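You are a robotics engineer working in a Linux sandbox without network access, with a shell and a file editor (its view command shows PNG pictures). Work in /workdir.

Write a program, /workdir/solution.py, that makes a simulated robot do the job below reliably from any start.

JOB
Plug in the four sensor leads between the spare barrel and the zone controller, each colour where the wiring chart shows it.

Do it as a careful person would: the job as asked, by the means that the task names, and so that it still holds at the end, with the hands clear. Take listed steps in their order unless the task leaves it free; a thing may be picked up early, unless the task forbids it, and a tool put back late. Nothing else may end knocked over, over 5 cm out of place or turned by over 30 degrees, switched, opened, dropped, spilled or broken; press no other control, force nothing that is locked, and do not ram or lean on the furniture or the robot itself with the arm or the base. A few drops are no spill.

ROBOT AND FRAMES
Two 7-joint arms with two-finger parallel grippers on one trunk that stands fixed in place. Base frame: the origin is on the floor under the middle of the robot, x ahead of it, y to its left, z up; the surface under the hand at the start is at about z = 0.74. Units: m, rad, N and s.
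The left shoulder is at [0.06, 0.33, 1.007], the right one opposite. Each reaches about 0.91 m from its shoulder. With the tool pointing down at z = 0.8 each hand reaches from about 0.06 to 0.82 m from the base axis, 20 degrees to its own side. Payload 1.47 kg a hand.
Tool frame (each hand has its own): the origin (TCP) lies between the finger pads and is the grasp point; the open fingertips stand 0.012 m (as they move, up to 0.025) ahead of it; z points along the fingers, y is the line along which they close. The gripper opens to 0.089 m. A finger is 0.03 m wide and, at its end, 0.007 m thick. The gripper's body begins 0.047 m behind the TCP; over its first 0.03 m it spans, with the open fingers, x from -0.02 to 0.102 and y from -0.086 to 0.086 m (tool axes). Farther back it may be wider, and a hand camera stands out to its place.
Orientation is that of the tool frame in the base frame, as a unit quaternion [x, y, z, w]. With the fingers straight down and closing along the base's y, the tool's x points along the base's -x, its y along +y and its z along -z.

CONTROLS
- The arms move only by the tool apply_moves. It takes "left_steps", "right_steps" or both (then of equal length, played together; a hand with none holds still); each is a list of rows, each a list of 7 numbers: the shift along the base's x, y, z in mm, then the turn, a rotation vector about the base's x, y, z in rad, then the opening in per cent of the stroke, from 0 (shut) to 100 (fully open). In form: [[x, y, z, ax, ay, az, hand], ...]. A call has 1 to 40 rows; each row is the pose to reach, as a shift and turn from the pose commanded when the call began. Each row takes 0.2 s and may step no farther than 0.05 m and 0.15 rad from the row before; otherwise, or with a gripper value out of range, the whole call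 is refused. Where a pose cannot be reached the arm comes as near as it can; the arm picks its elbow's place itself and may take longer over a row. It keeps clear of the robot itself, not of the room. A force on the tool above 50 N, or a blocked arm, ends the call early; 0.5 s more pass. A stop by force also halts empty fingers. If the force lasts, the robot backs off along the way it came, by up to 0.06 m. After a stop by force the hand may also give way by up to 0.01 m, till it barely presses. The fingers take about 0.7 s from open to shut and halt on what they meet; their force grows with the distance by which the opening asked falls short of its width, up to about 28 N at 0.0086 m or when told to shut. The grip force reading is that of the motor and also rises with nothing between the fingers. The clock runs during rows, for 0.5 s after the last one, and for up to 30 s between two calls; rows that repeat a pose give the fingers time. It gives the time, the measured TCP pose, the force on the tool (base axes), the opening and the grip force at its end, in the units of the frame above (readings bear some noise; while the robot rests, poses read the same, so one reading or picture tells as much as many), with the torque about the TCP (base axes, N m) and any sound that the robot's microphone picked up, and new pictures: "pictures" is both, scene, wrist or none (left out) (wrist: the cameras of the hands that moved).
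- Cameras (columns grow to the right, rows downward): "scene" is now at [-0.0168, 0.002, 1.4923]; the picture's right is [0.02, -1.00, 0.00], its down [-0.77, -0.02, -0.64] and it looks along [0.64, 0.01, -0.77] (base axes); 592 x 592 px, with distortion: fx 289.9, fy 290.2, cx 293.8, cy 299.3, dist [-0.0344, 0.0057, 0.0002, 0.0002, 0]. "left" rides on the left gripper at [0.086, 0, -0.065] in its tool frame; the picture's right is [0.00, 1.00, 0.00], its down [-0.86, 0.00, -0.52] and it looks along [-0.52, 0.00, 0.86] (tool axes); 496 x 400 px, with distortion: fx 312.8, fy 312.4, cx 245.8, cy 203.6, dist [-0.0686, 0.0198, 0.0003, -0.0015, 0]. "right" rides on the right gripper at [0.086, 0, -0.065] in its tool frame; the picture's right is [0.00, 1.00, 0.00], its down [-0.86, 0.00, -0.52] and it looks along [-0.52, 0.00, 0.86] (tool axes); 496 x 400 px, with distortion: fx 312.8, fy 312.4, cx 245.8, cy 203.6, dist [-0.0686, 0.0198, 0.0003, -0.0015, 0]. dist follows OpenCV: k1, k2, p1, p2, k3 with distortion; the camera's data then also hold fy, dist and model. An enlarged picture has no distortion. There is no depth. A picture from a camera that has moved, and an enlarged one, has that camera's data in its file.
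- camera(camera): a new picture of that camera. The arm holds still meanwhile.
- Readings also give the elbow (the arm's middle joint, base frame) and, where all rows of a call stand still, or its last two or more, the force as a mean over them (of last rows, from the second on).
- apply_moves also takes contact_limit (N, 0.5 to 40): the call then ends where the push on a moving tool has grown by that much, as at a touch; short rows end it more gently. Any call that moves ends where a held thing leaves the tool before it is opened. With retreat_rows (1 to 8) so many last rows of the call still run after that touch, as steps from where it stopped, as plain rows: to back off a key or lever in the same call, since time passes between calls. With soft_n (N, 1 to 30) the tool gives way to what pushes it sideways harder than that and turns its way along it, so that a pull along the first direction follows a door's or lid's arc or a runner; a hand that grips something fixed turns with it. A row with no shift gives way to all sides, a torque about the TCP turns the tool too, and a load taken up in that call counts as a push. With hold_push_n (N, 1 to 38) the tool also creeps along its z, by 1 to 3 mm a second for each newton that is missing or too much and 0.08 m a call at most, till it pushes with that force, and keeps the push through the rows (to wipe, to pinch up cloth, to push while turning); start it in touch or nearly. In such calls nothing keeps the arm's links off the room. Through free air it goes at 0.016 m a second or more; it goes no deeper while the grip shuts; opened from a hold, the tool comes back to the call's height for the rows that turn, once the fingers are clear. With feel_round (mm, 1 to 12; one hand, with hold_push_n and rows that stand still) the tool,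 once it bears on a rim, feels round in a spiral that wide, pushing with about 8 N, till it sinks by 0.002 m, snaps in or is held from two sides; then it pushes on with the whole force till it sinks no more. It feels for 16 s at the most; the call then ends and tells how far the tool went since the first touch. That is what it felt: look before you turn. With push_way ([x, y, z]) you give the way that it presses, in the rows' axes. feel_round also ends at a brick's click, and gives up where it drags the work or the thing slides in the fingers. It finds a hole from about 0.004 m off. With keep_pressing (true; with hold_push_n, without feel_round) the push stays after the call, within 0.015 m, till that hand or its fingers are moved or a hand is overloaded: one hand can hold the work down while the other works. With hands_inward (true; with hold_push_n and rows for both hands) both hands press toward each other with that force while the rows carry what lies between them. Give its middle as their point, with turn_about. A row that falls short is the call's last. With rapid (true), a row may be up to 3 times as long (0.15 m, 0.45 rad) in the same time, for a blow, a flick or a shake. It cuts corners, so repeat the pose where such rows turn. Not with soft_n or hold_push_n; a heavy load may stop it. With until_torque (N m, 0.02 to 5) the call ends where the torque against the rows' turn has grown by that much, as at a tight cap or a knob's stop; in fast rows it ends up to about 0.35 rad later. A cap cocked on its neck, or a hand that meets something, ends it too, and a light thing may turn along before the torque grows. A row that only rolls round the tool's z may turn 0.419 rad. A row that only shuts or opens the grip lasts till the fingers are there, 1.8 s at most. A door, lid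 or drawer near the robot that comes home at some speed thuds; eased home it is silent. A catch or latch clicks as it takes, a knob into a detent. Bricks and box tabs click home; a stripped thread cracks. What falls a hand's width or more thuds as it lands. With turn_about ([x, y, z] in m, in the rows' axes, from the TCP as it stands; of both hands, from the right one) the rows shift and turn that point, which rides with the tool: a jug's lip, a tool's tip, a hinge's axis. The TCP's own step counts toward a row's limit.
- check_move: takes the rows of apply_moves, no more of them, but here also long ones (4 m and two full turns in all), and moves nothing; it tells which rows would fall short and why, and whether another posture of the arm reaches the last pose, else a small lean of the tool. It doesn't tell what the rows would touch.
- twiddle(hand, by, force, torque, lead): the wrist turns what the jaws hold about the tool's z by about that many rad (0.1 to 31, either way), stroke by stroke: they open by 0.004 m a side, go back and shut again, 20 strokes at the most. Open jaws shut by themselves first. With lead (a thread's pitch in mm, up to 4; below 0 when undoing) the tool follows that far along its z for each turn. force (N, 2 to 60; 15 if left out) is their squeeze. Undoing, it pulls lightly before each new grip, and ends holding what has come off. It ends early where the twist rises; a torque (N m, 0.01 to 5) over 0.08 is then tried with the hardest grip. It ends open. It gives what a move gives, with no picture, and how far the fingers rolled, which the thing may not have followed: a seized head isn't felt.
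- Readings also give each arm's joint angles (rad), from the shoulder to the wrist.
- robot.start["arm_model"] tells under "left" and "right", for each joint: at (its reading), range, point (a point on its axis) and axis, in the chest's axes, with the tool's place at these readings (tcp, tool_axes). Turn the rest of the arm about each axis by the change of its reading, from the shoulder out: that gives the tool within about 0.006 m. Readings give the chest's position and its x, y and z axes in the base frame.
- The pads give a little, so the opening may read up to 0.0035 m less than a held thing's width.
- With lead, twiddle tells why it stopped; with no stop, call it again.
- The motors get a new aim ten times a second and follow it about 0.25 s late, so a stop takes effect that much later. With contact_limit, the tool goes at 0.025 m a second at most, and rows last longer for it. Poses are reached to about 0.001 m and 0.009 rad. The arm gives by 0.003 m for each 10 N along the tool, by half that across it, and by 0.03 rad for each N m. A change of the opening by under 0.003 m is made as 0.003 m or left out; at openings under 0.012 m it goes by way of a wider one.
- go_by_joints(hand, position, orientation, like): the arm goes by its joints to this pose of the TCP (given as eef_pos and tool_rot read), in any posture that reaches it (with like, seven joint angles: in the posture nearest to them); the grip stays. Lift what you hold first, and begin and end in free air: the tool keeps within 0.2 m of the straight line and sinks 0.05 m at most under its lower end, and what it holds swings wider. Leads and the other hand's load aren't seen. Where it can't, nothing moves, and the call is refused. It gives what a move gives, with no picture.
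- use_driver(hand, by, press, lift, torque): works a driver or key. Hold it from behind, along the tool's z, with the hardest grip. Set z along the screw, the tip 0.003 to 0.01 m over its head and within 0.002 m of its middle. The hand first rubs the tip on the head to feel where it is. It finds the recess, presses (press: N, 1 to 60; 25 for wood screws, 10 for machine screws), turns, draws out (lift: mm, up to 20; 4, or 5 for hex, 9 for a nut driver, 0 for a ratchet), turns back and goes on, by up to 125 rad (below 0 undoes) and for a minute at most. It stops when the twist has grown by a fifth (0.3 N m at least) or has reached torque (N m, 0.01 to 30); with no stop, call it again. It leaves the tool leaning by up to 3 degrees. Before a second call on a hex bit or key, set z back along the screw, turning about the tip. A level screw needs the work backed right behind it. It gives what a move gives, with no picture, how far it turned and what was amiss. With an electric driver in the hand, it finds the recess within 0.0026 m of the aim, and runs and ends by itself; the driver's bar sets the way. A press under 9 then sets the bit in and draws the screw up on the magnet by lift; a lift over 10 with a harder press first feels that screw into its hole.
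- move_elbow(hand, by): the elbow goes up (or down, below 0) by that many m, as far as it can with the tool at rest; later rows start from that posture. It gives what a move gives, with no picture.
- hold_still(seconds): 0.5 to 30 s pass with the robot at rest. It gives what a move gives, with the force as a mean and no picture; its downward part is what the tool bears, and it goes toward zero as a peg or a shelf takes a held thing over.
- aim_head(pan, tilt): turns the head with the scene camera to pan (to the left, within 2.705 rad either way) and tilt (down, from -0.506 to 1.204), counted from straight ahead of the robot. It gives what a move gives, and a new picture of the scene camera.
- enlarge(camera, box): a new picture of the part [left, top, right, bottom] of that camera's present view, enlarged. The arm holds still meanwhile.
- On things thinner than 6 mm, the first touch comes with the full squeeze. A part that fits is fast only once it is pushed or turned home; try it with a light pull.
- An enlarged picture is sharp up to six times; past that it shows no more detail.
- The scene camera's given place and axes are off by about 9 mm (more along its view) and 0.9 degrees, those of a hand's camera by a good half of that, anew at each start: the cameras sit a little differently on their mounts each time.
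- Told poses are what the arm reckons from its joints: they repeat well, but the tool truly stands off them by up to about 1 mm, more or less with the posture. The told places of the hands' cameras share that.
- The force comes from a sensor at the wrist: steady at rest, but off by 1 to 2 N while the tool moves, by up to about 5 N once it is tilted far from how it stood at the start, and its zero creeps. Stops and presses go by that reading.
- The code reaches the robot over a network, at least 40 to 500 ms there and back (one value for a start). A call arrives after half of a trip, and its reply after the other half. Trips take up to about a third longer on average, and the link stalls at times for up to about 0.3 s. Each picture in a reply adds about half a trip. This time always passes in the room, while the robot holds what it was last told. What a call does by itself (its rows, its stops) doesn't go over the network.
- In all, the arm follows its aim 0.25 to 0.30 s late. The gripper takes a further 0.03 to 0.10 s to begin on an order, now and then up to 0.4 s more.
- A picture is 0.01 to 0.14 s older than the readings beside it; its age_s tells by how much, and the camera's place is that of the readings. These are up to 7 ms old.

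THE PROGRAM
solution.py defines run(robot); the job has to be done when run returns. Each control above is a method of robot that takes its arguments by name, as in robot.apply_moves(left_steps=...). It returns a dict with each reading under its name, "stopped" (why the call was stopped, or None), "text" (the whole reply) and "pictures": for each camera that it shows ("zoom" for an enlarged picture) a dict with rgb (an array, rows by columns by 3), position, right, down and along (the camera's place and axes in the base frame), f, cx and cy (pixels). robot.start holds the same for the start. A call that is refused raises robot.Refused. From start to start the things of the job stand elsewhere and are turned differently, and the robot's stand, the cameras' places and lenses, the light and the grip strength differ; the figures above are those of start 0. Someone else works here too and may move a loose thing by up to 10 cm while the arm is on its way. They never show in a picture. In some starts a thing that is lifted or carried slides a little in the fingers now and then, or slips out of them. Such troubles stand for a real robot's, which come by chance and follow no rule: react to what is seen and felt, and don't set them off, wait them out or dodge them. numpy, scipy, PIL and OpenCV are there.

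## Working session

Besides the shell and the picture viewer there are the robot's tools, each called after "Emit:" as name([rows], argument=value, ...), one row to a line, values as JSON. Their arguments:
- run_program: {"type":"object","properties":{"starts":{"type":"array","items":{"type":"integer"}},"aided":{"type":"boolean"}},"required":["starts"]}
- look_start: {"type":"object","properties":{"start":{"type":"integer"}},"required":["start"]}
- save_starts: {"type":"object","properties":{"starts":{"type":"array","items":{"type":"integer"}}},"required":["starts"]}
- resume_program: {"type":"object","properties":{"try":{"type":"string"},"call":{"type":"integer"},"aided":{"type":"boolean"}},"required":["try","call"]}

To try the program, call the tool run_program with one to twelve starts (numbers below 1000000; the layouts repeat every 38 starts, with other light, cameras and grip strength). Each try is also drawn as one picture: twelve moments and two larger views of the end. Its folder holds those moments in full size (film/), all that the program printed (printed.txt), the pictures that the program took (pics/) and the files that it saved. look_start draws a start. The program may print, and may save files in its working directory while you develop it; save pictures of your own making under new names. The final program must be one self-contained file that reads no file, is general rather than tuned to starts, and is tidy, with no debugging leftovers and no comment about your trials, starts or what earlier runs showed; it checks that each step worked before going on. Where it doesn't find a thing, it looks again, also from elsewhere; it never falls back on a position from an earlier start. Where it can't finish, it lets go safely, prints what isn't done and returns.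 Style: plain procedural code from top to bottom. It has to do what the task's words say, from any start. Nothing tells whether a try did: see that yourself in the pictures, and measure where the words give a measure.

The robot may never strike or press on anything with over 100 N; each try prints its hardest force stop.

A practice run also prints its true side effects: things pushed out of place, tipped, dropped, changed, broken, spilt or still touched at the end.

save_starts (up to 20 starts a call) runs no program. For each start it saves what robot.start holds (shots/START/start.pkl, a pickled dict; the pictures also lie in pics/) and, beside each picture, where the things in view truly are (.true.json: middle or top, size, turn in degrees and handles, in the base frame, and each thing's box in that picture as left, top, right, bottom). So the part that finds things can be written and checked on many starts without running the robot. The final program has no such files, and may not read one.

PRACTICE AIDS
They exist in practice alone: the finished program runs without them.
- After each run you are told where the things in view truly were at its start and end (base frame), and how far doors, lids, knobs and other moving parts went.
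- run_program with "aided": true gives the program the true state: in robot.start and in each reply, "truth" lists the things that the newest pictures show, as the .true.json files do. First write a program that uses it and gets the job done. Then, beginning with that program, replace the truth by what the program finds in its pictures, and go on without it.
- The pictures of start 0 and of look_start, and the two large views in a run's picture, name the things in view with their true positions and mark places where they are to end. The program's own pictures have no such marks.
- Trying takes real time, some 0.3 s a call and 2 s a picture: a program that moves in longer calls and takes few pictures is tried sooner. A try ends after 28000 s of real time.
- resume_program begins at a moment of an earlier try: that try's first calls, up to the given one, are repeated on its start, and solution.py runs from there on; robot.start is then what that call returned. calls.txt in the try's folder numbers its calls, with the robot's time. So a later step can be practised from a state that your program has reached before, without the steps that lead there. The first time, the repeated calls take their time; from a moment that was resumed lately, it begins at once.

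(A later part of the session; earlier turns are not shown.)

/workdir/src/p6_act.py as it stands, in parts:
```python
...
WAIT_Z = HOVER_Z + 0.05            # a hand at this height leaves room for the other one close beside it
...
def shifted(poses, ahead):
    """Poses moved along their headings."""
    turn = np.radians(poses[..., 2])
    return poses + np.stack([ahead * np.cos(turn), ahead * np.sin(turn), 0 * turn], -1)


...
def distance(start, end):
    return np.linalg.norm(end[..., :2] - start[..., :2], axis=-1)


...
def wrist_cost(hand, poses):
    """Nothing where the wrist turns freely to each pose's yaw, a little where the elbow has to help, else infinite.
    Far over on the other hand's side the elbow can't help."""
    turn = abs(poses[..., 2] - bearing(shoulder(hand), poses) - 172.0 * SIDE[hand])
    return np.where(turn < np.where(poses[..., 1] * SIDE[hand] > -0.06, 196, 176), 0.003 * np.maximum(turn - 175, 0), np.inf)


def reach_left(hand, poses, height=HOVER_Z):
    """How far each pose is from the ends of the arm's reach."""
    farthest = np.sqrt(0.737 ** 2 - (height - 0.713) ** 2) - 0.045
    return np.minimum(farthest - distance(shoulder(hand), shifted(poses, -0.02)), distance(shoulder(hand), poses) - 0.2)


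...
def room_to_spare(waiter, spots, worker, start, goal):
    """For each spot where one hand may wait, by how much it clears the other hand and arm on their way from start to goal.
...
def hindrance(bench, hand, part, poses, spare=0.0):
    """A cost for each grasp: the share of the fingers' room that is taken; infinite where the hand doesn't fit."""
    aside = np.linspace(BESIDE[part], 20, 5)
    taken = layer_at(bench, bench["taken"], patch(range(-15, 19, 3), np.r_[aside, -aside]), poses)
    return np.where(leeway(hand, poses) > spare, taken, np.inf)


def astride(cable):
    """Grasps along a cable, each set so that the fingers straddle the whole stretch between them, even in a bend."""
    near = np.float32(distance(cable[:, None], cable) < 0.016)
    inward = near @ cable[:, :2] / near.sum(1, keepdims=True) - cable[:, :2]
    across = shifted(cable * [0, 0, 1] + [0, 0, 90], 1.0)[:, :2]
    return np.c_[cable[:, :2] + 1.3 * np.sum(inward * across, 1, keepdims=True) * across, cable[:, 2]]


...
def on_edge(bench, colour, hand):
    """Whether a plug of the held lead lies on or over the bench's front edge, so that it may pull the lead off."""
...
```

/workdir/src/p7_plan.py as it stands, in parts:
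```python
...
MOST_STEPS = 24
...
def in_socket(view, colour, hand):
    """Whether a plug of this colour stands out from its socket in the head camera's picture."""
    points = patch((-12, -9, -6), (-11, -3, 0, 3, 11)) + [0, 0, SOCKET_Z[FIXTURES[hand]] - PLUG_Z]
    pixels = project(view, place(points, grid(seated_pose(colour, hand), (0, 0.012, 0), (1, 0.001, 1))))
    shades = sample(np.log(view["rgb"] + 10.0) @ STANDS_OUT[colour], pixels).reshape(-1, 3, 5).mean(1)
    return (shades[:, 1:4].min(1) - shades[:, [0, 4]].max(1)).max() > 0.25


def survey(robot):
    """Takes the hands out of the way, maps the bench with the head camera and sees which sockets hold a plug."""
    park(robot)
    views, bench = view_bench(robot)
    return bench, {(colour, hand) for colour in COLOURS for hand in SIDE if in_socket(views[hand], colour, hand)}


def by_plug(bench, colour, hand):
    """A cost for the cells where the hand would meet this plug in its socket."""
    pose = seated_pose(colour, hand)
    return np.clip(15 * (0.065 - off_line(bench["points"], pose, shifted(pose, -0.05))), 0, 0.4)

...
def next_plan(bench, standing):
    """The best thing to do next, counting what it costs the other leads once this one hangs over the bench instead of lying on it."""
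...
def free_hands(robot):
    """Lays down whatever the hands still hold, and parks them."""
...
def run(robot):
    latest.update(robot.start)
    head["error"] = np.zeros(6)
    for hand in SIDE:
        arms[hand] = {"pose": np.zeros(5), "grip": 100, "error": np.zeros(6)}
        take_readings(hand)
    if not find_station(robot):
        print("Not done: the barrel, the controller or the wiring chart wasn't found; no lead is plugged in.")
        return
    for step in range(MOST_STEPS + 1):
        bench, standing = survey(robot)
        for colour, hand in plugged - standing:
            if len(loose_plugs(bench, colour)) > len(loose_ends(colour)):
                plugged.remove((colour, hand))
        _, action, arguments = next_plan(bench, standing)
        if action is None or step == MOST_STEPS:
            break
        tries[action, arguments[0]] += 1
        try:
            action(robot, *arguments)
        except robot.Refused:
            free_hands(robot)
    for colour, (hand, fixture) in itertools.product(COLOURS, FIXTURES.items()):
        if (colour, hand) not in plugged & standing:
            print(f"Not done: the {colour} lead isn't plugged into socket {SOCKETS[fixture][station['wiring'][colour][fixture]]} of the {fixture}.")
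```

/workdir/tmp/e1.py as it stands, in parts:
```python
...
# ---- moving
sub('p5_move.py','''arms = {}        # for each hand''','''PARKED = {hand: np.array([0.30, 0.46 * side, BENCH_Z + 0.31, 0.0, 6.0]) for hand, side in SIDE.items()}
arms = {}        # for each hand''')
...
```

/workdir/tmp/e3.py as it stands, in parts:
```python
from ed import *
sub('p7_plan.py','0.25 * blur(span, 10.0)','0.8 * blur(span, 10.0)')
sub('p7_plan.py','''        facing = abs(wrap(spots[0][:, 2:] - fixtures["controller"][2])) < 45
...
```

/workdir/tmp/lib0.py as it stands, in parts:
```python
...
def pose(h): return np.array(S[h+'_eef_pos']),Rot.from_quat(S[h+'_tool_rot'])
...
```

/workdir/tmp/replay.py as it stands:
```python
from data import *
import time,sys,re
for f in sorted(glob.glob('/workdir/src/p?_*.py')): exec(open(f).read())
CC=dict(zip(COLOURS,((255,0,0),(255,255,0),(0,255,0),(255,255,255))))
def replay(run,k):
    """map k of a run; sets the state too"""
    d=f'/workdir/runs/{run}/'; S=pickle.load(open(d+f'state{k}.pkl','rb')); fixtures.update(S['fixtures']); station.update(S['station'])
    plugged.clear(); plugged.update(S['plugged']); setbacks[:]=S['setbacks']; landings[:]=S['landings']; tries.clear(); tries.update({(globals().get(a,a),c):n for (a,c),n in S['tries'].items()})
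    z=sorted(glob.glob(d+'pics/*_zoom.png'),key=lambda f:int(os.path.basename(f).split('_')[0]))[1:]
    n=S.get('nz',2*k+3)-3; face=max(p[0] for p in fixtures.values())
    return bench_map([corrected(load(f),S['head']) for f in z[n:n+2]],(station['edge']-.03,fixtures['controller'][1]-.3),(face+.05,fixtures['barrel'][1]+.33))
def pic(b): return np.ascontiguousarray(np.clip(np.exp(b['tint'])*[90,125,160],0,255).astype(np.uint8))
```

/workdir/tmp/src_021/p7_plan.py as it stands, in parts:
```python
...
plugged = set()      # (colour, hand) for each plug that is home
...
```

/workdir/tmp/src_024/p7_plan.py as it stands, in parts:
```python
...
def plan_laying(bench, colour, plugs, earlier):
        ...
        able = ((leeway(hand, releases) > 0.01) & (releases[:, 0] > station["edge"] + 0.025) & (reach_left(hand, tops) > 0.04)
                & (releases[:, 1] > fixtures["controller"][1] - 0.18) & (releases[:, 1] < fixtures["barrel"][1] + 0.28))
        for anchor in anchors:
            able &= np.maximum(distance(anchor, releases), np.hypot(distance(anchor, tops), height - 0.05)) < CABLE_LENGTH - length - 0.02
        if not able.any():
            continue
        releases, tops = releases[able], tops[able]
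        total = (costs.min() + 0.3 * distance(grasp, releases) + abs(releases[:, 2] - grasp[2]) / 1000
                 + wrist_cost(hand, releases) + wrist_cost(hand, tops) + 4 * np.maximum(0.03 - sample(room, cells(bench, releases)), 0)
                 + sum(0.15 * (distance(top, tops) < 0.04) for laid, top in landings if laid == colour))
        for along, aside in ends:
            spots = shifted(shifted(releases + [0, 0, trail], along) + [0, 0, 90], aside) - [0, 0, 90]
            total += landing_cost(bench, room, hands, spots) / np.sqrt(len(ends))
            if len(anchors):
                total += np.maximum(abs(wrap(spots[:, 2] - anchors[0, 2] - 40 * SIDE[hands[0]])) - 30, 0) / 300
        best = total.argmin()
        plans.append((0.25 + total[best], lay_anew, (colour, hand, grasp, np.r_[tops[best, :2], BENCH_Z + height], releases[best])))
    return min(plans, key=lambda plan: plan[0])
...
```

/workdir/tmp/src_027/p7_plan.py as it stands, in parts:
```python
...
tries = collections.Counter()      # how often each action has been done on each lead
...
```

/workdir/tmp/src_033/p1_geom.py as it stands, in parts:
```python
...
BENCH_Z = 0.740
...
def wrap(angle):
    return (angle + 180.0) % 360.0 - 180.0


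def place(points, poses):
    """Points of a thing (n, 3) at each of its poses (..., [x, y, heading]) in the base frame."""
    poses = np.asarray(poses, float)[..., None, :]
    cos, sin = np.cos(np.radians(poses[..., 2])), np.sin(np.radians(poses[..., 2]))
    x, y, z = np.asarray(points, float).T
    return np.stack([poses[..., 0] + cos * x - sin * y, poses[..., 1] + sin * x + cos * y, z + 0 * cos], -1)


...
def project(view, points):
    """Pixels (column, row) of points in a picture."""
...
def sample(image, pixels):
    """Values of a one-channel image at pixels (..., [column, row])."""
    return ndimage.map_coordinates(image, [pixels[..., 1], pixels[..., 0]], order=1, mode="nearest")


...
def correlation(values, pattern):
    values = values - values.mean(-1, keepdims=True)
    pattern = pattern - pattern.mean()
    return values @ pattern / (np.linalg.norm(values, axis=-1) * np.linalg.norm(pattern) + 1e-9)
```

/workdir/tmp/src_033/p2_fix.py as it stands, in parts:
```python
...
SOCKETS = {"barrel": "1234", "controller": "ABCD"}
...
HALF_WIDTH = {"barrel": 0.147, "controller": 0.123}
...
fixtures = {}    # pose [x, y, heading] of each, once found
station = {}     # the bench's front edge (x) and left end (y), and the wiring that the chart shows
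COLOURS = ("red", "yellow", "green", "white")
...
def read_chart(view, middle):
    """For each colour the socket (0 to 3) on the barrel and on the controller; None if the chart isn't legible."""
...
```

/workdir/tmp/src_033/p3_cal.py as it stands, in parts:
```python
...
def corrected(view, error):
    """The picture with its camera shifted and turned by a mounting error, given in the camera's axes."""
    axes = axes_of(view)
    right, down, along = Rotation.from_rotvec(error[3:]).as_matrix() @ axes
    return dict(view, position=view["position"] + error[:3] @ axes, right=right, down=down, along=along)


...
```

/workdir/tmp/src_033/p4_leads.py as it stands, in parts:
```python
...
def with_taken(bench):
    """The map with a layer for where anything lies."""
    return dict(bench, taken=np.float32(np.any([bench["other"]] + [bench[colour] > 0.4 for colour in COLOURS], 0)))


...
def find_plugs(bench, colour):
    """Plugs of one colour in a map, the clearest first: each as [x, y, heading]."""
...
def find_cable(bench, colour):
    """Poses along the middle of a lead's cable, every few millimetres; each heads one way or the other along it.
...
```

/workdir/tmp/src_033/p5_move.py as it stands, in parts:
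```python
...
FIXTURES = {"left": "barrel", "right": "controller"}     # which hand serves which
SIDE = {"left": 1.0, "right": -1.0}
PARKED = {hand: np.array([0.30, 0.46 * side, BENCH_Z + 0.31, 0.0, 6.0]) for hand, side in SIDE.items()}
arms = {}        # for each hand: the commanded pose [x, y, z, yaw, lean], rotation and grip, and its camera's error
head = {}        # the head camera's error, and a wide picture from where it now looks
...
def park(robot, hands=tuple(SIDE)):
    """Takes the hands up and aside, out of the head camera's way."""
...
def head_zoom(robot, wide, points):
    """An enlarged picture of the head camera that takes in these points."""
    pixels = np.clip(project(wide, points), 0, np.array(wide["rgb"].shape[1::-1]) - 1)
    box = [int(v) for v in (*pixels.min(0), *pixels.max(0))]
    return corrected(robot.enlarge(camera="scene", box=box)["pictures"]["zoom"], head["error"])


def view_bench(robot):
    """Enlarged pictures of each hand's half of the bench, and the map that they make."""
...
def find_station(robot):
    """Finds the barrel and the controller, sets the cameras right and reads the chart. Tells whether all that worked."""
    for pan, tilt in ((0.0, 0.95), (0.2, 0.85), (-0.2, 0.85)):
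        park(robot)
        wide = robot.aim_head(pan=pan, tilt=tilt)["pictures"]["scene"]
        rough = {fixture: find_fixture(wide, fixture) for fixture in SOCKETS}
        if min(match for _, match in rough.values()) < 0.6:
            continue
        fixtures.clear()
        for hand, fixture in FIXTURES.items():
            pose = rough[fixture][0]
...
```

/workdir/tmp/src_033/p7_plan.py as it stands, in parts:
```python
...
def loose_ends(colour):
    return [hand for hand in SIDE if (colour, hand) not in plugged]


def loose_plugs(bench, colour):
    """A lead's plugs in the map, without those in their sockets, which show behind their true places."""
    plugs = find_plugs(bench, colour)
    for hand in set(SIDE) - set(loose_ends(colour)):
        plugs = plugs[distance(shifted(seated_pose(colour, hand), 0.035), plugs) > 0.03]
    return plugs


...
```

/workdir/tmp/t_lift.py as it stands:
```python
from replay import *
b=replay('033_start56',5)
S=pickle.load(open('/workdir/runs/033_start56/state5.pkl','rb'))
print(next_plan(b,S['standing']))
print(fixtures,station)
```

```bash
cd /workdir/tmp; cat ed.py; cat > e9.py <<'E'
import re
def sub(f,a,b):
    p='/workdir/src/'+f; s=open(p).read(); assert s.count(a)==1,(f,a,s.count(a)); open(p,'w').write(s.replace(a,b))
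sub('p5_move.py','''arms = {}        # for each hand''','''LOOKOUTS = ((0.0, 0.95), (0.2, 0.85), (-0.2, 0.85))      # pan and tilt of the head
arms = {}        # for each hand''')
sub('p5_move.py','for pan, tilt in ((0.0, 0.95), (0.2, 0.85), (-0.2, 0.85)):','for pan, tilt in LOOKOUTS:')
sub('p7_plan.py','''    """Takes the hands out of the way, maps the bench with the head camera and sees which sockets hold a plug."""
    park(robot)
    views, bench = view_bench(robot)
    return bench, {(colour, hand) for colour in COLOURS for hand in SIDE if in_socket(views[hand], colour, hand)}
''','''    """Takes the hands out of the way, maps the bench with the head camera and sees which sockets hold a plug.
    A plug that has come out again no longer counts as plugged in."""
    park(robot)
    views, bench = view_bench(robot)
    standing = {(colour, hand) for colour in COLOURS for hand in SIDE if in_socket(views[hand], colour, hand)}
    for colour, hand in plugged - standing:
        if len(loose_plugs(bench, colour)) > len(loose_ends(colour)):
            plugged.remove((colour, hand))
    return bench, standing
''')
sub('p7_plan.py','''    for step in range(MOST_STEPS + 1):
        bench, standing = survey(robot)
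        for colour, hand in plugged - standing:
            if len(loose_plugs(bench, colour)) > len(loose_ends(colour)):
                plugged.remove((colour, hand))
        _, action, arguments = next_plan(bench, standing)
        if action is None or step == MOST_STEPS:
            break
        tries[action, arguments[0]] += 1
        try:
            action(robot, *arguments)
        except robot.Refused:
            free_hands(robot)
    for colour, (hand, fixture) in itertools.product(COLOURS, FIXTURES.items()):
        if (colour, hand) not in plugged & standing:
            print(f"Not done: the {colour} lead isn't plugged into socket {SOCKETS[fixture][station['wiring'][colour][fixture]]} of the {fixture}.")
''','''    lookouts = list(LOOKOUTS)
    for step in range(MOST_STEPS + 1):
        bench, standing = survey(robot)
        missing = [end for end in itertools.product(COLOURS, SIDE) if end not in plugged & standing]
        _, action, arguments = next_plan(bench, standing)
        if not missing or step == MOST_STEPS or not (action or lookouts):
            break
        if action is None:
            pan, tilt = lookouts.pop()
            head["wide"] = corrected(robot.aim_head(pan=pan, tilt=tilt)["pictures"]["scene"], head["error"])
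            continue
        tries[action, arguments[0]] += 1
        try:
            action(robot, *arguments)
        except robot.Refused:
            free_hands(robot)
    for colour, hand in missing:
        fixture = FIXTURES[hand]
        print(f"Not done: the {colour} lead isn't plugged into socket {SOCKETS[fixture][station['wiring'][colour][fixture]]} of the {fixture}.")
''')
E
python e9.py; cat > t_blank.py <<'E'
from replay import *
import warnings
b=replay('033_start56',0)
for name,keep in (('blank',0),('bit',1)):
    e=dict(b)
    for c in COLOURS:
        e[c]=b[c]*0
        if keep: e[c][:, 560:575]=b[c][:, 560:575]
    e=with_taken(e)
    print(name,next_plan(e,set())[:2],[ (find_plugs(e,c).shape,astride(find_cable(e,c)).shape) for c in COLOURS])
    seen=astride(find_cable(e,'red')); print(hindrance(e,'left','cable',np.r_[seen,seen]).shape,hindrance(e,'left','plug',shifted(find_plugs(e,'red'),-.01)).shape)
    arms['left']={'pose':np.array([.3,0,.8,0,0])}; print(on_edge(e,'red','left'))
# one end plugged, nothing else seen / only plugs seen
plugged.add(('red','left')); print(next_plan(e,set(plugged))[:2]); print(next_plan(b,set(plugged))[:2])
E
python t_blank.py; cd ../src; cat p?_*.py > /tmp/final.py; python -m pyflakes /tmp/final.py 2>&1 | head; python - <<'E'
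import ast,re
s=open('/tmp/final.py').read(); t=ast.parse(s)
names=[n.name for n in t.body if isinstance(n,ast.FunctionDef)]+[x.id for n in t.body if isinstance(n,ast.Assign) for x in n.targets if isinstance(x,ast.Name)]
print([n for n in names if len(re.findall(r'\b'+n+r'\b',s))<2], len(s.split('\n')), max(map(len,s.split('\n'))), sum(len(l)>140 for l in s.split('\n')))
E
```

```text
import re
def sub(f,a,b):
    f='/workdir/src/'+f; s=open(f).read(); assert s.count(a)==1,(f,a,s.count(a)); open(f,'w').write(s.replace(a,b))
def subdef(f,name,new):
    f='/workdir/src/'+f; s=open(f).read(); m=re.search(r'^def %s\(.*?(?=^\n\n(?:def |#)|\Z)'%name,s,re.S|re.M); assert m,name
    open(f,'w').write(s[:m.start()]+(new.strip('\n')+'\n' if new else '')+s[m.end()+(0 if new else 2):])
blank (inf, None) [((0, 3), (0, 3)), ((0, 3), (0, 3)), ((0, 3), (0, 3)), ((0, 3), (0, 3))]
(0,) (0,)
False
bit (inf, None) [((1, 3), (0, 3)), ((0, 3), (0, 3)), ((0, 3), (1, 3)), ((0, 3), (0, 3))]
(0,) (1,)
False
(np.float64(8.5), <function connect at 0x7f6c507898a0>)
(np.float64(1.9987355337416768), <function rake at 0x7f6c50789440>)
python3.13: No module named pyflakes
['run'] 1211 158 6
```

```bash
cd /workdir/src; awk 'length>136 {print FILENAME": "FNR": "length": "$0}' p?_*.py
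```

```text
p2_fix.py: 44: 142:         scores = np.concatenate([correlation(sample(grey, project(view, place(points, part))), shades) for part in np.array_split(poses, 40)])
p5_move.py: 167: 142:         station["wiring"] = read_chart(head_zoom(robot, head["wide"], chart + [[0, y, z] for y in (-0.28, 0.28) for z in (-0.2, 0.2)]), chart)
p6_act.py: 109: 146:     able = ((reach_left(first, spots, WAIT_Z) > 0.0) & (room_to_spare(first, spots, second, start, goal) > spare) & (distance(spots, goal) < 0.36)
p7_plan.py: 105: 158:             & (releases[:, 1] > fixtures["controller"][1] - 0.18) & (releases[:, 1] < station["end"] + 0.04) & (reach_left(hand, tops, BENCH_Z + height) > 0))
p7_plan.py: 113: 138:     cost = (0.15 * distance(grasp, releases) + abs(releases[:, 2] - grasp[2]) / 1500 + wrist_cost(hand, releases) + wrist_cost(hand, tops)
p7_plan.py: 176: 142:         able = (ahead > -0.075) & (ahead < -0.035) & (abs(left) < HALF_WIDTH[fixture] + 0.08) & (abs(wrap(2 * (cable[:, 2] - pose[2]))) > 100)
p7_plan.py: 257: 144:         print(f"Not done: the {colour} lead isn't plugged into socket {SOCKETS[fixture][station['wiring'][colour][fixture]]} of the {fixture}.")
```

```bash
cd /workdir/tmp; cat > e10.py <<'E'
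from ed import *
sub('p2_fix.py','''        scores = np.concatenate([correlation(sample(grey, project(view, place(points, part))), shades) for part in np.array_split(poses, 40)])''',
'''        scores = np.concatenate([correlation(sample(grey, project(view, place(points, part))), shades)
                                 for part in np.array_split(poses, 40)])''')
sub('p5_move.py','''        station["wiring"] = read_chart(head_zoom(robot, head["wide"], chart + [[0, y, z] for y in (-0.28, 0.28) for z in (-0.2, 0.2)]), chart)''',
'''        corners = chart + [[0, y, z] for y in (-0.28, 0.28) for z in (-0.2, 0.2)]
        station["wiring"] = read_chart(head_zoom(robot, head["wide"], corners), chart)''')
sub('p6_act.py','''    able = ((reach_left(first, spots, WAIT_Z) > 0.0) & (room_to_spare(first, spots, second, start, goal) > spare) & (distance(spots, goal) < 0.36)
            & (spots[:, 0] > max(station["edge"], 0.2)) & (spots[:, 0] < fixtures["controller"][0] - 0.04))''',
'''    able = ((reach_left(first, spots, WAIT_Z) > 0.0) & (room_to_spare(first, spots, second, start, goal) > spare)
            & (distance(spots, goal) < 0.36)
            & (spots[:, 0] > max(station["edge"], 0.2)) & (spots[:, 0] < fixtures["controller"][0] - 0.04))''')
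sub('p7_plan.py',''' & (releases[:, 1] < station["end"] + 0.04) & (reach_left(hand, tops, BENCH_Z + height) > 0))''',''' & (releases[:, 1] < station["end"] + 0.04)
            & (reach_left(hand, tops, BENCH_Z + height) > 0))''')
sub('p7_plan.py','''/ 1500 + wrist_cost(hand, releases) + wrist_cost(hand, tops)
            + 4 * np.maximum''','''/ 1500
            + wrist_cost(hand, releases) + wrist_cost(hand, tops) + 4 * np.maximum''')
sub('p7_plan.py','''        able = (ahead > -0.075) & (ahead < -0.035) & (abs(left) < HALF_WIDTH[fixture] + 0.08) & (abs(wrap(2 * (cable[:, 2] - pose[2]))) > 100)''',
'''        able = ((ahead > -0.075) & (ahead < -0.035) & (abs(left) < HALF_WIDTH[fixture] + 0.08)
                & (abs(wrap(2 * (cable[:, 2] - pose[2]))) > 100))''')
sub('p7_plan.py','''        print(f"Not done: the {colour} lead isn't plugged into socket {SOCKETS[fixture][station['wiring'][colour][fixture]]} of the {fixture}.")''',
'''        socket = SOCKETS[fixture][station["wiring"][colour][fixture]]
        print(f"Not done: the {colour} lead isn't plugged into socket {socket} of the {fixture}.")''')
E
python e10.py; python t_lift.py | head -1; cd ..; cp -r src tmp/src_035; ./build.sh; python -c "import solution"
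```

```text
(np.float64(1.2064363487643988), <function lay_anew at 0x7f52b4c493a0>, ('white', 'right', array([ 0.51189978, -0.40867481,  4.32472992]), array([ 0.439     , -0.31180488,  1.13248784]), array([ 0.37132928, -0.07780888,  1.10248784]), array([  0.28689978,  -0.37867481, -15.67527008])))
```

Emit:
run_program(starts=[74,75,94,78,38,43,45,49,55,60,66,67])

```text
start 74: the program ran to its end; ended at 862 s after 360 calls; force stops 0; side effects: none; picture: runs/035_start74/film.png
truly, at the start (base frame, m): red sensor lead middle [0.341, 0.146, 0.736]; red sensor plug middle [0.372, 0.0, 0.746], turned -157.0 degrees; red sensor plug middle [0.412, 0.017, 0.746], turned -157.0 degrees; yellow sensor lead middle [0.456, -0.37, 0.743]; yellow sensor plug middle [0.374, -0.244, 0.746], turned -160.0 degrees; yellow sensor plug middle [0.412, -0.23, 0.746], turned 22.0 degrees; green sensor lead middle [0.595, 0.178, 0.743]; green sensor plug middle [0.54, 0.039, 0.746], turned 154.0 degrees; green sensor plug middle [0.583, 0.029, 0.746], turned 8.0 degrees; white sensor lead middle [0.506, -0.24, 0.743]; white sensor plug middle [0.516, -0.091, 0.746], turned 163.0 degrees; white sensor plug middle [0.559, -0.101, 0.746], turned 8.0 degrees
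truly, at the end (base frame, m): red sensor lead middle [0.581, -0.01, 0.762]; red sensor plug middle [0.648, 0.192, 0.802], turned -90.0 degrees; red sensor plug middle [0.648, -0.217, 0.778], turned -91.0 degrees; yellow sensor lead middle [0.542, -0.02, 0.762]; yellow sensor plug middle [0.648, -0.16, 0.778], turned -85.0 degrees; yellow sensor plug middle [0.648, 0.126, 0.802], turned 82.0 degrees; green sensor lead middle [0.571, -0.136, 0.761]; green sensor plug middle [0.648, 0.06, 0.802], turned -98.0 degrees; green sensor plug middle [0.648, -0.333, 0.778], turned -95.0 degrees; white sensor lead middle [0.592, -0.146, 0.759]; white sensor plug middle [0.648, -0.276, 0.778], turned -77.0 degrees; white sensor plug middle [0.648, -0.006, 0.802], turned 89.0 degrees; red scrap tray middle [0.475, -0.532, 0.755], turned -90.0 degrees; brass die middle [0.51, -0.717, 0.848], turned -90.0 degrees; red tape gun middle [0.539, 0.562, 0.769], turned 5.0 degrees; knurled die nut middle [0.51, -0.717, 0.811], turned -90.0 degrees
8 wC rC x gL gC yL yC x x 861.3

start 75: the program ran to its end; ended at 768 s after 342 calls; force stops 0; side effects: none; picture: runs/035_start75/film.png
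truly, at the start (base frame, m): red sensor lead middle [0.287, 0.183, 0.743]; red sensor plug middle [0.308, 0.035, 0.746], turned 137.0 degrees; red sensor plug middle [0.35, 0.047, 0.746], turned -166.0 degrees; yellow sensor lead middle [0.265, -0.321, 0.742]; yellow sensor plug middle [0.309, -0.178, 0.746], turned -25.0 degrees; yellow sensor plug middle [0.349, -0.197, 0.746], turned -25.0 degrees; green sensor lead middle [0.463, 0.08, 0.743]; green sensor plug middle [0.5, -0.065, 0.746], turned -169.0 degrees; green sensor plug middle [0.54, -0.048, 0.746], turned 44.0 degrees; white sensor lead middle [0.343, -0.345, 0.743]; white sensor plug middle [0.403, -0.208, 0.746], turned 119.0 degrees; white sensor plug middle [0.44, -0.232, 0.746], turned 5.0 degrees; red scrap tray middle [0.375, -0.532, 0.755], turned -90.0 degrees
truly, at the end (base frame, m): red sensor lead middle [0.478, -0.01, 0.763]; red sensor plug middle [0.548, 0.192, 0.802], turned -90.0 degrees; red sensor plug middle [0.548, -0.217, 0.778], turned -93.0 degrees; yellow sensor lead middle [0.444, -0.014, 0.764]; yellow sensor plug middle [0.548, -0.16, 0.778], turned -89.0 degrees; yellow sensor plug middle [0.548, 0.126, 0.802], turned -88.0 degrees; green sensor lead middle [0.478, -0.135, 0.763]; green sensor plug middle [0.548, 0.06, 0.802], turned -91.0 degrees; green sensor plug middle [0.548, -0.333, 0.778], turned -110.0 degrees; white sensor lead middle [0.428, -0.139, 0.767]; white sensor plug middle [0.548, -0.276, 0.778], turned -80.0 degrees; white sensor plug middle [0.548, -0.006, 0.802], turned 90.0 degrees; red scrap tray middle [0.375, -0.532, 0.755], turned -90.0 degrees; red tape gun middle [0.439, 0.562, 0.769], turned 5.0 degrees; brass die middle [0.41, -0.717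, 0.848], turned -90.0 degrees; knurled die nut middle [0.41, -0.717, 0.811], turned -90.0 degrees
8 gL (low) (take) gL gC rC yC wL wC 767.6

start 94: the program ran to its end; ended at 775 s after 337 calls; force stops 0; side effects: none; picture: runs/035_start94/film.png
truly, at the start (base frame, m): red sensor lead middle [0.371, 0.193, 0.743]; red sensor plug middle [0.319, 0.053, 0.746], turned 109.0 degrees; red sensor plug middle [0.362, 0.043, 0.746], turned 165.0 degrees; yellow sensor lead middle [0.406, -0.295, 0.743]; yellow sensor plug middle [0.32, -0.173, 0.746], turned -157.0 degrees; yellow sensor plug middle [0.36, -0.154, 0.746], turned -158.0 degrees; green sensor lead middle [0.53, 0.171, 0.743]; green sensor plug middle [0.464, 0.037, 0.746], turned 150.0 degrees; green sensor plug middle [0.507, 0.024, 0.746], turned 4.0 degrees; white sensor lead middle [0.531, -0.306, 0.743]; white sensor plug middle [0.503, -0.174, 0.746], turned -160.0 degrees; white sensor plug middle [0.542, -0.155, 0.746], turned 31.0 degrees
truly, at the end (base frame, m): red sensor lead middle [0.477, 0.039, 0.762]; red sensor plug middle [0.548, 0.242, 0.802], turned -91.0 degrees; red sensor plug middle [0.548, -0.167, 0.778], turned -93.0 degrees; yellow sensor lead middle [0.441, 0.03, 0.762]; yellow sensor plug middle [0.548, -0.11, 0.778], turned -89.0 degrees; yellow sensor plug middle [0.548, 0.176, 0.802], turned -84.0 degrees; green sensor lead middle [0.468, -0.087, 0.763]; green sensor plug middle [0.548, 0.11, 0.802], turned -95.0 degrees; green sensor plug middle [0.548, -0.283, 0.778], turned 90.0 degrees; white sensor lead middle [0.439, -0.063, 0.762]; white sensor plug middle [0.548, -0.225, 0.778], turned -87.0 degrees; white sensor plug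 middle [0.548, 0.044, 0.802], turned -88.0 degrees; red scrap tray middle [0.375, -0.482, 0.755], turned -90.0 degrees; brass die middle [0.41, -0.667, 0.848], turned -90.0 degrees; knurled die nut middle [0.41, -0.667, 0.811], turned -90.0 degrees; red tape gun middle [0.439, 0.612, 0.769], turned 5.0 degrees
8 gR gL gC rC yC wL wC 774.0

start 78: the program ran to its end; ended at 835 s after 364 calls; force stops 0; side effects: none; picture: runs/035_start78/film.png
truly, at the start (base frame, m): red sensor lead middle [0.465, 0.255, 0.744]; red sensor plug middle [0.381, 0.132, 0.746], turned 156.0 degrees; red sensor plug middle [0.421, 0.112, 0.746], turned 148.0 degrees; yellow sensor lead middle [0.413, -0.303, 0.743]; yellow sensor plug middle [0.375, -0.158, 0.746], turned -177.0 degrees; yellow sensor plug middle [0.419, -0.154, 0.746], turned -178.0 degrees; green sensor lead middle [0.463, 0.161, 0.743]; green sensor plug middle [0.439, 0.011, 0.746], turned 166.0 degrees; green sensor plug middle [0.483, 0.016, 0.746], turned 3.0 degrees; white sensor lead middle [0.513, -0.319, 0.743]; white sensor plug middle [0.492, -0.198, 0.746], turned -153.0 degrees; white sensor plug middle [0.528, -0.173, 0.746], turned 49.0 degrees; red scrap tray middle [0.425, -0.482, 0.755], turned -90.0 degrees
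truly, at the end (base frame, m): red sensor lead middle [0.526, 0.038, 0.764]; red sensor plug middle [0.598, 0.242, 0.802], turned -138.0 degrees; red sensor plug middle [0.598, -0.168, 0.778], turned 90.0 degrees; yellow sensor lead middle [0.495, 0.037, 0.76]; yellow sensor plug middle [0.598, -0.11, 0.778], turned 69.0 degrees; yellow sensor plug middle [0.598, 0.176, 0.802], turned 89.0 degrees; green sensor lead middle [0.524, -0.089, 0.764]; green sensor plug middle [0.598, 0.11, 0.802], turned -93.0 degrees; green sensor plug middle [0.598, -0.284, 0.778], turned 91.0 degrees; white sensor lead middle [0.489, -0.073, 0.784]; white sensor plug middle [0.598, -0.226, 0.778], turned 90.0 degrees; white sensor plug middle [0.598, 0.044, 0.802], turned 89.0 degrees; red scrap tray middle [0.425, -0.482, 0.755], turned -90.0 degrees; brass die middle [0.46, -0.667, 0.848], turned -90.0 degrees; knurled die nut middle [0.46, -0.667, 0.811], turned -90.0 degrees; red tape gun middle [0.489, 0.612, 0.769], turned 5.0 degrees
8 gL (low) (take) gL gC rC yC wL wL wC 834.4

start 38: the program ran to its end; ended at 798 s after 385 calls; force stops 0; side effects: none; picture: runs/035_start38/film.png
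truly, at the start (base frame, m): red sensor lead middle [0.45, 0.225, 0.743]; red sensor plug middle [0.425, 0.077, 0.746], turned 120.0 degrees; red sensor plug middle [0.469, 0.076, 0.746], turned 176.0 degrees; yellow sensor lead middle [0.432, -0.174, 0.743]; yellow sensor plug middle [0.428, -0.025, 0.746], turned 169.0 degrees; yellow sensor plug middle [0.472, -0.03, 0.746], turned 168.0 degrees; green sensor lead middle [0.64, 0.283, 0.743]; green sensor plug middle [0.595, 0.148, 0.746], turned 117.0 degrees; green sensor plug middle [0.635, 0.131, 0.746], turned 68.0 degrees; white sensor lead middle [0.569, -0.123, 0.743]; white sensor plug middle [0.512, 0.015, 0.746], turned -177.0 degrees; white sensor plug middle [0.555, 0.026, 0.746], turned 30.0 degrees
truly, at the end (base frame, m): red sensor lead middle [0.575, 0.089, 0.762]; red sensor plug middle [0.648, 0.292, 0.802], turned -90.0 degrees; red sensor plug middle [0.648, -0.117, 0.778], turned 93.0 degrees; yellow sensor lead middle [0.546, 0.077, 0.76]; yellow sensor plug middle [0.648, -0.06, 0.778], turned -89.0 degrees; yellow sensor plug middle [0.648, 0.226, 0.802], turned 86.0 degrees; green sensor lead middle [0.552, -0.035, 0.77]; green sensor plug middle [0.648, 0.16, 0.802], turned -93.0 degrees; green sensor plug middle [0.648, -0.234, 0.778], turned -91.0 degrees; white sensor lead middle [0.539, -0.056, 0.766]; white sensor plug middle [0.648, -0.176, 0.778], turned -89.0 degrees; white sensor plug middle [0.648, 0.094, 0.802], turned 83.0 degrees; brass die middle [0.51, -0.617, 0.848], turned -90.0 degrees; red scrap tray middle [0.475, -0.432, 0.755], turned -90.0 degrees; knurled die nut middle [0.51, -0.617, 0.811], turned -90.0 degrees; red tape gun middle [0.539, 0.662,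 0.769], turned 5.0 degrees
8 rC yC wL wC gR gL gC x x x (plug) gC 797.4

start 43: the program ran to its end; ended at 873 s after 389 calls; force stops 0; side effects: none; picture: runs/035_start43/film.png
truly, at the start (base frame, m): red sensor lead middle [0.371, 0.204, 0.743]; red sensor plug middle [0.378, 0.055, 0.746], turned 151.0 degrees; red sensor plug middle [0.421, 0.063, 0.746], turned -172.0 degrees; yellow sensor lead middle [0.381, -0.192, 0.743]; yellow sensor plug middle [0.392, -0.043, 0.746], turned 164.0 degrees; yellow sensor plug middle [0.435, -0.053, 0.746], turned 163.0 degrees; green sensor lead middle [0.601, 0.259, 0.743]; green sensor plug middle [0.534, 0.125, 0.746], turned 150.0 degrees; green sensor plug middle [0.576, 0.112, 0.746], turned 4.0 degrees; white sensor lead middle [0.578, -0.175, 0.743]; white sensor plug middle [0.609, -0.029, 0.746], turned 149.0 degrees; white sensor plug middle [0.65, -0.044, 0.746], turned -4.0 degrees
truly, at the end (base frame, m): red sensor lead middle [0.588, 0.087, 0.766]; red sensor plug middle [0.648, 0.292, 0.802], turned -91.0 degrees; red sensor plug middle [0.648, -0.117, 0.778], turned -95.0 degrees; yellow sensor lead middle [0.542, 0.088, 0.762]; yellow sensor plug middle [0.648, -0.06, 0.778], turned -90.0 degrees; yellow sensor plug middle [0.648, 0.226, 0.802], turned 86.0 degrees; green sensor lead middle [0.574, -0.034, 0.764]; green sensor plug middle [0.648, 0.16, 0.802], turned -92.0 degrees; green sensor plug middle [0.648, -0.233, 0.778], turned 90.0 degrees; white sensor lead middle [0.53, -0.04, 0.766]; white sensor plug middle [0.648, -0.176, 0.778], turned -87.0 degrees; white sensor plug middle [0.648, 0.094, 0.801], turned 86.0 degrees; brass die middle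 [0.51, -0.617, 0.848], turned -90.0 degrees; red scrap tray middle [0.475, -0.432, 0.755], turned -90.0 degrees; knurled die nut middle [0.51, -0.617, 0.811], turned -90.0 degrees; red tape gun middle [0.539, 0.662, 0.769], turned 5.0 degrees
8 rC gL (look) (take) gL (look) (take) gL (look) (take) gL (low) (take) gL (take) gR gL gC yC wL wC 872.1

start 45: the program ran to its end; ended at 1018 s after 437 calls; force stops 0; side effects: none; picture: runs/035_start45/film.png
truly, at the start (base frame, m): red sensor lead middle [0.252, 0.191, 0.743]; red sensor plug middle [0.262, 0.042, 0.746], turned 133.0 degrees; red sensor plug middle [0.305, 0.051, 0.746], turned -170.0 degrees; yellow sensor lead middle [0.322, -0.219, 0.744]; yellow sensor plug middle [0.271, -0.079, 0.746], turned -172.0 degrees; yellow sensor plug middle [0.313, -0.071, 0.746], turned -172.0 degrees; green sensor lead middle [0.503, 0.027, 0.743]; green sensor plug middle [0.454, -0.1, 0.746], turned 59.0 degrees; green sensor plug middle [0.49, -0.125, 0.746], turned 115.0 degrees; white sensor lead middle [0.337, -0.308, 0.743]; white sensor plug middle [0.355, -0.164, 0.747], turned -178.0 degrees; white sensor plug middle [0.399, -0.169, 0.746], turned -9.0 degrees; red scrap tray middle [0.325, -0.532, 0.755], turned -90.0 degrees; empty spool middle [0.798, -0.368, 0.963], turned 93.0 degrees
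truly, at the end (base frame, m): red sensor lead middle [0.428, -0.01, 0.762]; red sensor plug middle [0.498, 0.192, 0.802], turned -93.0 degrees; red sensor plug middle [0.498, -0.218, 0.778], turned -92.0 degrees; yellow sensor lead middle [0.39, -0.021, 0.763]; yellow sensor plug middle [0.498, -0.16, 0.778], turned -90.0 degrees; yellow sensor plug middle [0.498, 0.126, 0.801], turned -66.0 degrees; green sensor lead middle [0.436, -0.145, 0.759]; green sensor plug middle [0.498, 0.06, 0.801], turned -128.0 degrees; green sensor plug middle [0.498, -0.333, 0.778], turned 93.0 degrees; white sensor lead middle [0.405, 0.155, 0.743]; white sensor plug middle [0.377, 0.272, 0.747], turned -20.0 degrees; white sensor plug middle [0.424, 0.32, 0.747], turned 179.0 degrees; red scrap tray middle [0.325, -0.532, 0.755], turned -90.0 degrees; red tape gun middle [0.389, 0.562, 0.769], turned 5.0 degrees; brass die middle [0.36, -0.717, 0.848], turned -90.0 degrees; knurled die nut middle [0.36, -0.717, 0.811], turned -90.0 degrees
Not done: the white lead isn't plugged into socket 4 of the barrel.
Not done: the white lead isn't plugged into socket C of the controller.
6 wL wC (look) (take) gR gR gL gC wL wL (EDGE) (EDGE) (EDGE) rC yC wR wR (low) wR (low) wR (low) wR (low) wR (low) wR 1017.5

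start 49: the program ran to its end; ended at 769 s after 365 calls; force stops 0; side effects: none; picture: runs/035_start49/film.png
truly, at the start (base frame, m): red sensor lead middle [0.312, 0.24, 0.743]; red sensor plug middle [0.303, 0.091, 0.746], turned 126.0 degrees; red sensor plug middle [0.347, 0.095, 0.746], turned -178.0 degrees; yellow sensor lead middle [0.377, -0.267, 0.743]; yellow sensor plug middle [0.283, -0.151, 0.746], turned -153.0 degrees; yellow sensor plug middle [0.321, -0.129, 0.746], turned -154.0 degrees; green sensor lead middle [0.496, 0.169, 0.743]; green sensor plug middle [0.401, 0.054, 0.746], turned 136.0 degrees; green sensor plug middle [0.438, 0.032, 0.746], turned -10.0 degrees; white sensor lead middle [0.534, -0.143, 0.743]; white sensor plug middle [0.506, -0.02, 0.746], turned -151.0 degrees; white sensor plug middle [0.541, 0.006, 0.746], turned 47.0 degrees
truly, at the end (base frame, m): red sensor lead middle [0.478, 0.04, 0.763]; red sensor plug middle [0.548, 0.242, 0.802], turned -90.0 degrees; red sensor plug middle [0.548, -0.167, 0.778], turned -94.0 degrees; yellow sensor lead middle [0.441, 0.033, 0.764]; yellow sensor plug middle [0.548, -0.11, 0.778], turned -90.0 degrees; yellow sensor plug middle [0.548, 0.177, 0.802], turned 87.0 degrees; green sensor lead middle [0.478, -0.086, 0.763]; green sensor plug middle [0.548, 0.11, 0.802], turned -93.0 degrees; green sensor plug middle [0.548, -0.283, 0.778], turned 91.0 degrees; white sensor lead middle [0.427, -0.071, 0.761]; white sensor plug middle [0.548, 0.044, 0.802], turned 85.0 degrees; white sensor plug middle [0.548, -0.226, 0.778], turned -84.0 degrees; red scrap tray middle [0.375, -0.481, 0.755], turned -90.0 degrees; brass die middle [0.41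, -0.666, 0.848], turned -90.0 degrees; knurled die nut middle [0.41, -0.666, 0.811], turned -90.0 degrees; red tape gun middle [0.439, 0.612, 0.769], turned 5.0 degrees
8 wR wL (low) (take) wL (low) (take) gC rC yC wL wC (look) (take) wC 768.8

start 55: the program ran to its end; ended at 1021 s after 426 calls; force stops 0; side effects: none; picture: runs/035_start55/film.png
truly, at the start (base frame, m): red sensor lead middle [0.329, 0.261, 0.743]; red sensor plug middle [0.257, 0.127, 0.746], turned 120.0 degrees; red sensor plug middle [0.299, 0.118, 0.747], turned 169.0 degrees; yellow sensor lead middle [0.27, -0.261, 0.743]; yellow sensor plug middle [0.23, -0.116, 0.747], turned -114.0 degrees; yellow sensor plug middle [0.275, -0.112, 0.747], turned -110.0 degrees; green sensor lead middle [0.335, 0.269, 0.745]; green sensor plug middle [0.376, 0.126, 0.746], turned -155.0 degrees; green sensor plug middle [0.415, 0.143, 0.746], turned -160.0 degrees; white sensor lead middle [0.302, -0.089, 0.743]; white sensor plug middle [0.359, 0.048, 0.746], turned -18.0 degrees; white sensor plug middle [0.397, 0.025, 0.746], turned 26.0 degrees; red scrap tray middle [0.325, -0.431, 0.755], turned -90.0 degrees
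truly, at the end (base frame, m): red sensor lead middle [0.407, 0.084, 0.775]; red sensor plug middle [0.498, 0.292, 0.802], turned -90.0 degrees; red sensor plug middle [0.498, -0.117, 0.778], turned -92.0 degrees; yellow sensor lead middle [0.384, 0.077, 0.775]; yellow sensor plug middle [0.498, -0.059, 0.778], turned -90.0 degrees; yellow sensor plug middle [0.498, 0.227, 0.802], turned -89.0 degrees; green sensor lead middle [0.417, -0.037, 0.764]; green sensor plug middle [0.498, 0.16, 0.802], turned -92.0 degrees; green sensor plug middle [0.498, -0.233, 0.778], turned 90.0 degrees; white sensor lead middle [0.373, -0.053, 0.771]; white sensor plug middle [0.498, -0.175, 0.778], turned -89.0 degrees; white sensor plug middle [0.498, 0.094, 0.802], turned 89.0 degrees; brass die middle [0.36, -0.616, 0.848], turned -90.0 degrees; knurled die nut middle [0.36, -0.616, 0.811], turned -90.0 degrees; red scrap tray middle [0.325, -0.431, 0.755], turned -90.0 degrees; red tape gun middle [0.389, 0.662, 0.769], turned 5.0 degrees
8 wL wC x x x (plug) gL gC wC rC yL yC 1019.8

start 60: the program ran to its end; ended at 800 s after 370 calls; force stops 0; side effects: none; picture: runs/035_start60/film.png
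truly, at the start (base frame, m): red sensor lead middle [0.524, 0.29, 0.743]; red sensor plug middle [0.484, 0.146, 0.746], turned 104.0 degrees; red sensor plug middle [0.527, 0.141, 0.746], turned 171.0 degrees; yellow sensor lead middle [0.463, -0.201, 0.743]; yellow sensor plug middle [0.375, -0.081, 0.746], turned -155.0 degrees; yellow sensor plug middle [0.413, -0.06, 0.746], turned -156.0 degrees; green sensor lead middle [0.559, 0.128, 0.743]; green sensor plug middle [0.599, -0.015, 0.746], turned -169.0 degrees; green sensor plug middle [0.639, 0.003, 0.746], turned 169.0 degrees; white sensor lead middle [0.544, -0.325, 0.743]; white sensor plug middle [0.548, -0.179, 0.746], turned 162.0 degrees; white sensor plug middle [0.592, -0.185, 0.746], turned 31.0 degrees; red scrap tray middle [0.475, -0.482, 0.755], turned -90.0 degrees
truly, at the end (base frame, m): red sensor lead middle [0.576, 0.038, 0.764]; red sensor plug middle [0.648, 0.242, 0.802], turned -90.0 degrees; red sensor plug middle [0.648, -0.168, 0.778], turned 118.0 degrees; yellow sensor lead middle [0.53, 0.026, 0.775]; yellow sensor plug middle [0.648, -0.11, 0.778], turned -90.0 degrees; yellow sensor plug middle [0.648, 0.176, 0.802], turned 86.0 degrees; green sensor lead middle [0.569, -0.082, 0.762]; green sensor plug middle [0.648, 0.11, 0.802], turned -91.0 degrees; green sensor plug middle [0.648, -0.284, 0.778], turned -111.0 degrees; white sensor lead middle [0.543, -0.09, 0.762]; white sensor plug middle [0.648, -0.226, 0.778], turned -89.0 degrees; white sensor plug middle [0.648, 0.044, 0.802], turned 89.0 degrees; red scrap tray middle [0.474, -0.485, 0.755], turned -92.0 degrees; brass die middle [0.51, -0.667, 0.848], turned -90.0 degrees; knurled die nut middle [0.51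, -0.667, 0.811], turned -90.0 degrees; red tape gun middle [0.539, 0.612, 0.769], turned 5.0 degrees
8 rL rC gL gC wL wC x yC 799.4

start 66: the program ran to its end; ended at 841 s after 404 calls; force stops 0; side effects: none; picture: runs/035_start66/film.png
truly, at the start (base frame, m): red sensor lead middle [0.43, 0.199, 0.743]; red sensor plug middle [0.413, 0.05, 0.746], turned 123.0 degrees; red sensor plug middle [0.457, 0.052, 0.746], turned 179.0 degrees; yellow sensor lead middle [0.415, -0.193, 0.743]; yellow sensor plug middle [0.365, -0.052, 0.746], turned -172.0 degrees; yellow sensor plug middle [0.408, -0.044, 0.746], turned -173.0 degrees; green sensor lead middle [0.627, 0.118, 0.743]; green sensor plug middle [0.612, -0.03, 0.746], turned 171.0 degrees; green sensor plug middle [0.656, -0.028, 0.746], turned 24.0 degrees; white sensor lead middle [0.582, -0.168, 0.743]; white sensor plug middle [0.481, -0.06, 0.746], turned -150.0 degrees; white sensor plug middle [0.515, -0.033, 0.746], turned -166.0 degrees; red scrap tray middle [0.475, -0.482, 0.755], turned -90.0 degrees
truly, at the end (base frame, m): red sensor lead middle [0.568, 0.037, 0.762]; red sensor plug middle [0.648, 0.242, 0.802], turned -90.0 degrees; red sensor plug middle [0.648, -0.168, 0.778], turned -95.0 degrees; yellow sensor lead middle [0.538, 0.029, 0.764]; yellow sensor plug middle [0.648, -0.11, 0.777], turned -87.0 degrees; yellow sensor plug middle [0.648, 0.176, 0.802], turned -82.0 degrees; green sensor lead middle [0.576, -0.09, 0.769]; green sensor plug middle [0.648, 0.11, 0.802], turned 91.0 degrees; green sensor plug middle [0.648, -0.283, 0.778], turned 90.0 degrees; white sensor lead middle [0.561, -0.093, 0.759]; white sensor plug middle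 [0.648, -0.226, 0.778], turned 74.0 degrees; white sensor plug middle [0.648, 0.044, 0.802], turned 89.0 degrees; red scrap tray middle [0.475, -0.482, 0.755], turned -90.0 degrees; brass die middle [0.51, -0.667, 0.848], turned -90.0 degrees; knurled die nut middle [0.51, -0.667, 0.811], turned -90.0 degrees; red tape gun middle [0.539, 0.612, 0.769], turned 5.0 degrees
8 wC gR gL gL gC x x x (plug) gC rC yC 840.7

start 67: the program ran to its end; ended at 732 s after 347 calls; force stops 0; side effects: none; picture: runs/035_start67/film.png
truly, at the start (base frame, m): red sensor lead middle [0.381, 0.324, 0.743]; red sensor plug middle [0.397, 0.175, 0.746], turned 136.0 degrees; red sensor plug middle [0.44, 0.186, 0.746], turned -168.0 degrees; yellow sensor lead middle [0.471, -0.141, 0.743]; yellow sensor plug middle [0.382, -0.02, 0.746], turned -147.0 degrees; yellow sensor plug middle [0.42, -0.001, 0.746], turned 37.0 degrees; green sensor lead middle [0.633, 0.14, 0.743]; green sensor plug middle [0.589, -0.003, 0.746], turned 159.0 degrees; green sensor plug middle [0.632, -0.009, 0.746], turned 13.0 degrees; white sensor lead middle [0.417, -0.178, 0.744]; white sensor plug middle [0.496, -0.05, 0.747], turned -49.0 degrees; white sensor plug middle [0.53, -0.082, 0.747], turned 148.0 degrees; red scrap tray middle [0.475, -0.382, 0.755], turned -90.0 degrees
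truly, at the end (base frame, m): red sensor lead middle [0.566, 0.137, 0.763]; red sensor plug middle [0.648, 0.342, 0.802], turned -90.0 degrees; red sensor plug middle [0.648, -0.068, 0.778], turned -91.0 degrees; yellow sensor lead middle [0.537, 0.128, 0.765]; yellow sensor plug middle [0.648, -0.01, 0.778], turned -90.0 degrees; yellow sensor plug middle [0.648, 0.276, 0.802], turned -86.0 degrees; green sensor lead middle [0.576, 0.017, 0.768]; green sensor plug middle [0.648, 0.21, 0.802], turned -93.0 degrees; green sensor plug middle [0.648, -0.183, 0.778], turned 90.0 degrees; white sensor lead middle [0.551, -0.009, 0.759]; white sensor plug middle [0.648, -0.126, 0.778], turned -89.0 degrees; white sensor plug middle [0.648, 0.144, 0.802], turned 53.0 degrees; brass die middle [0.51, -0.567, 0.848], turned -90.0 degrees; knurled die nut middle [0.51, -0.567, 0.811], turned -90.0 degrees; red scrap tray middle [0.475, -0.382, 0.755], turned -90.0 degrees
8 wL wC gR gL gC rC yC 731.8
```

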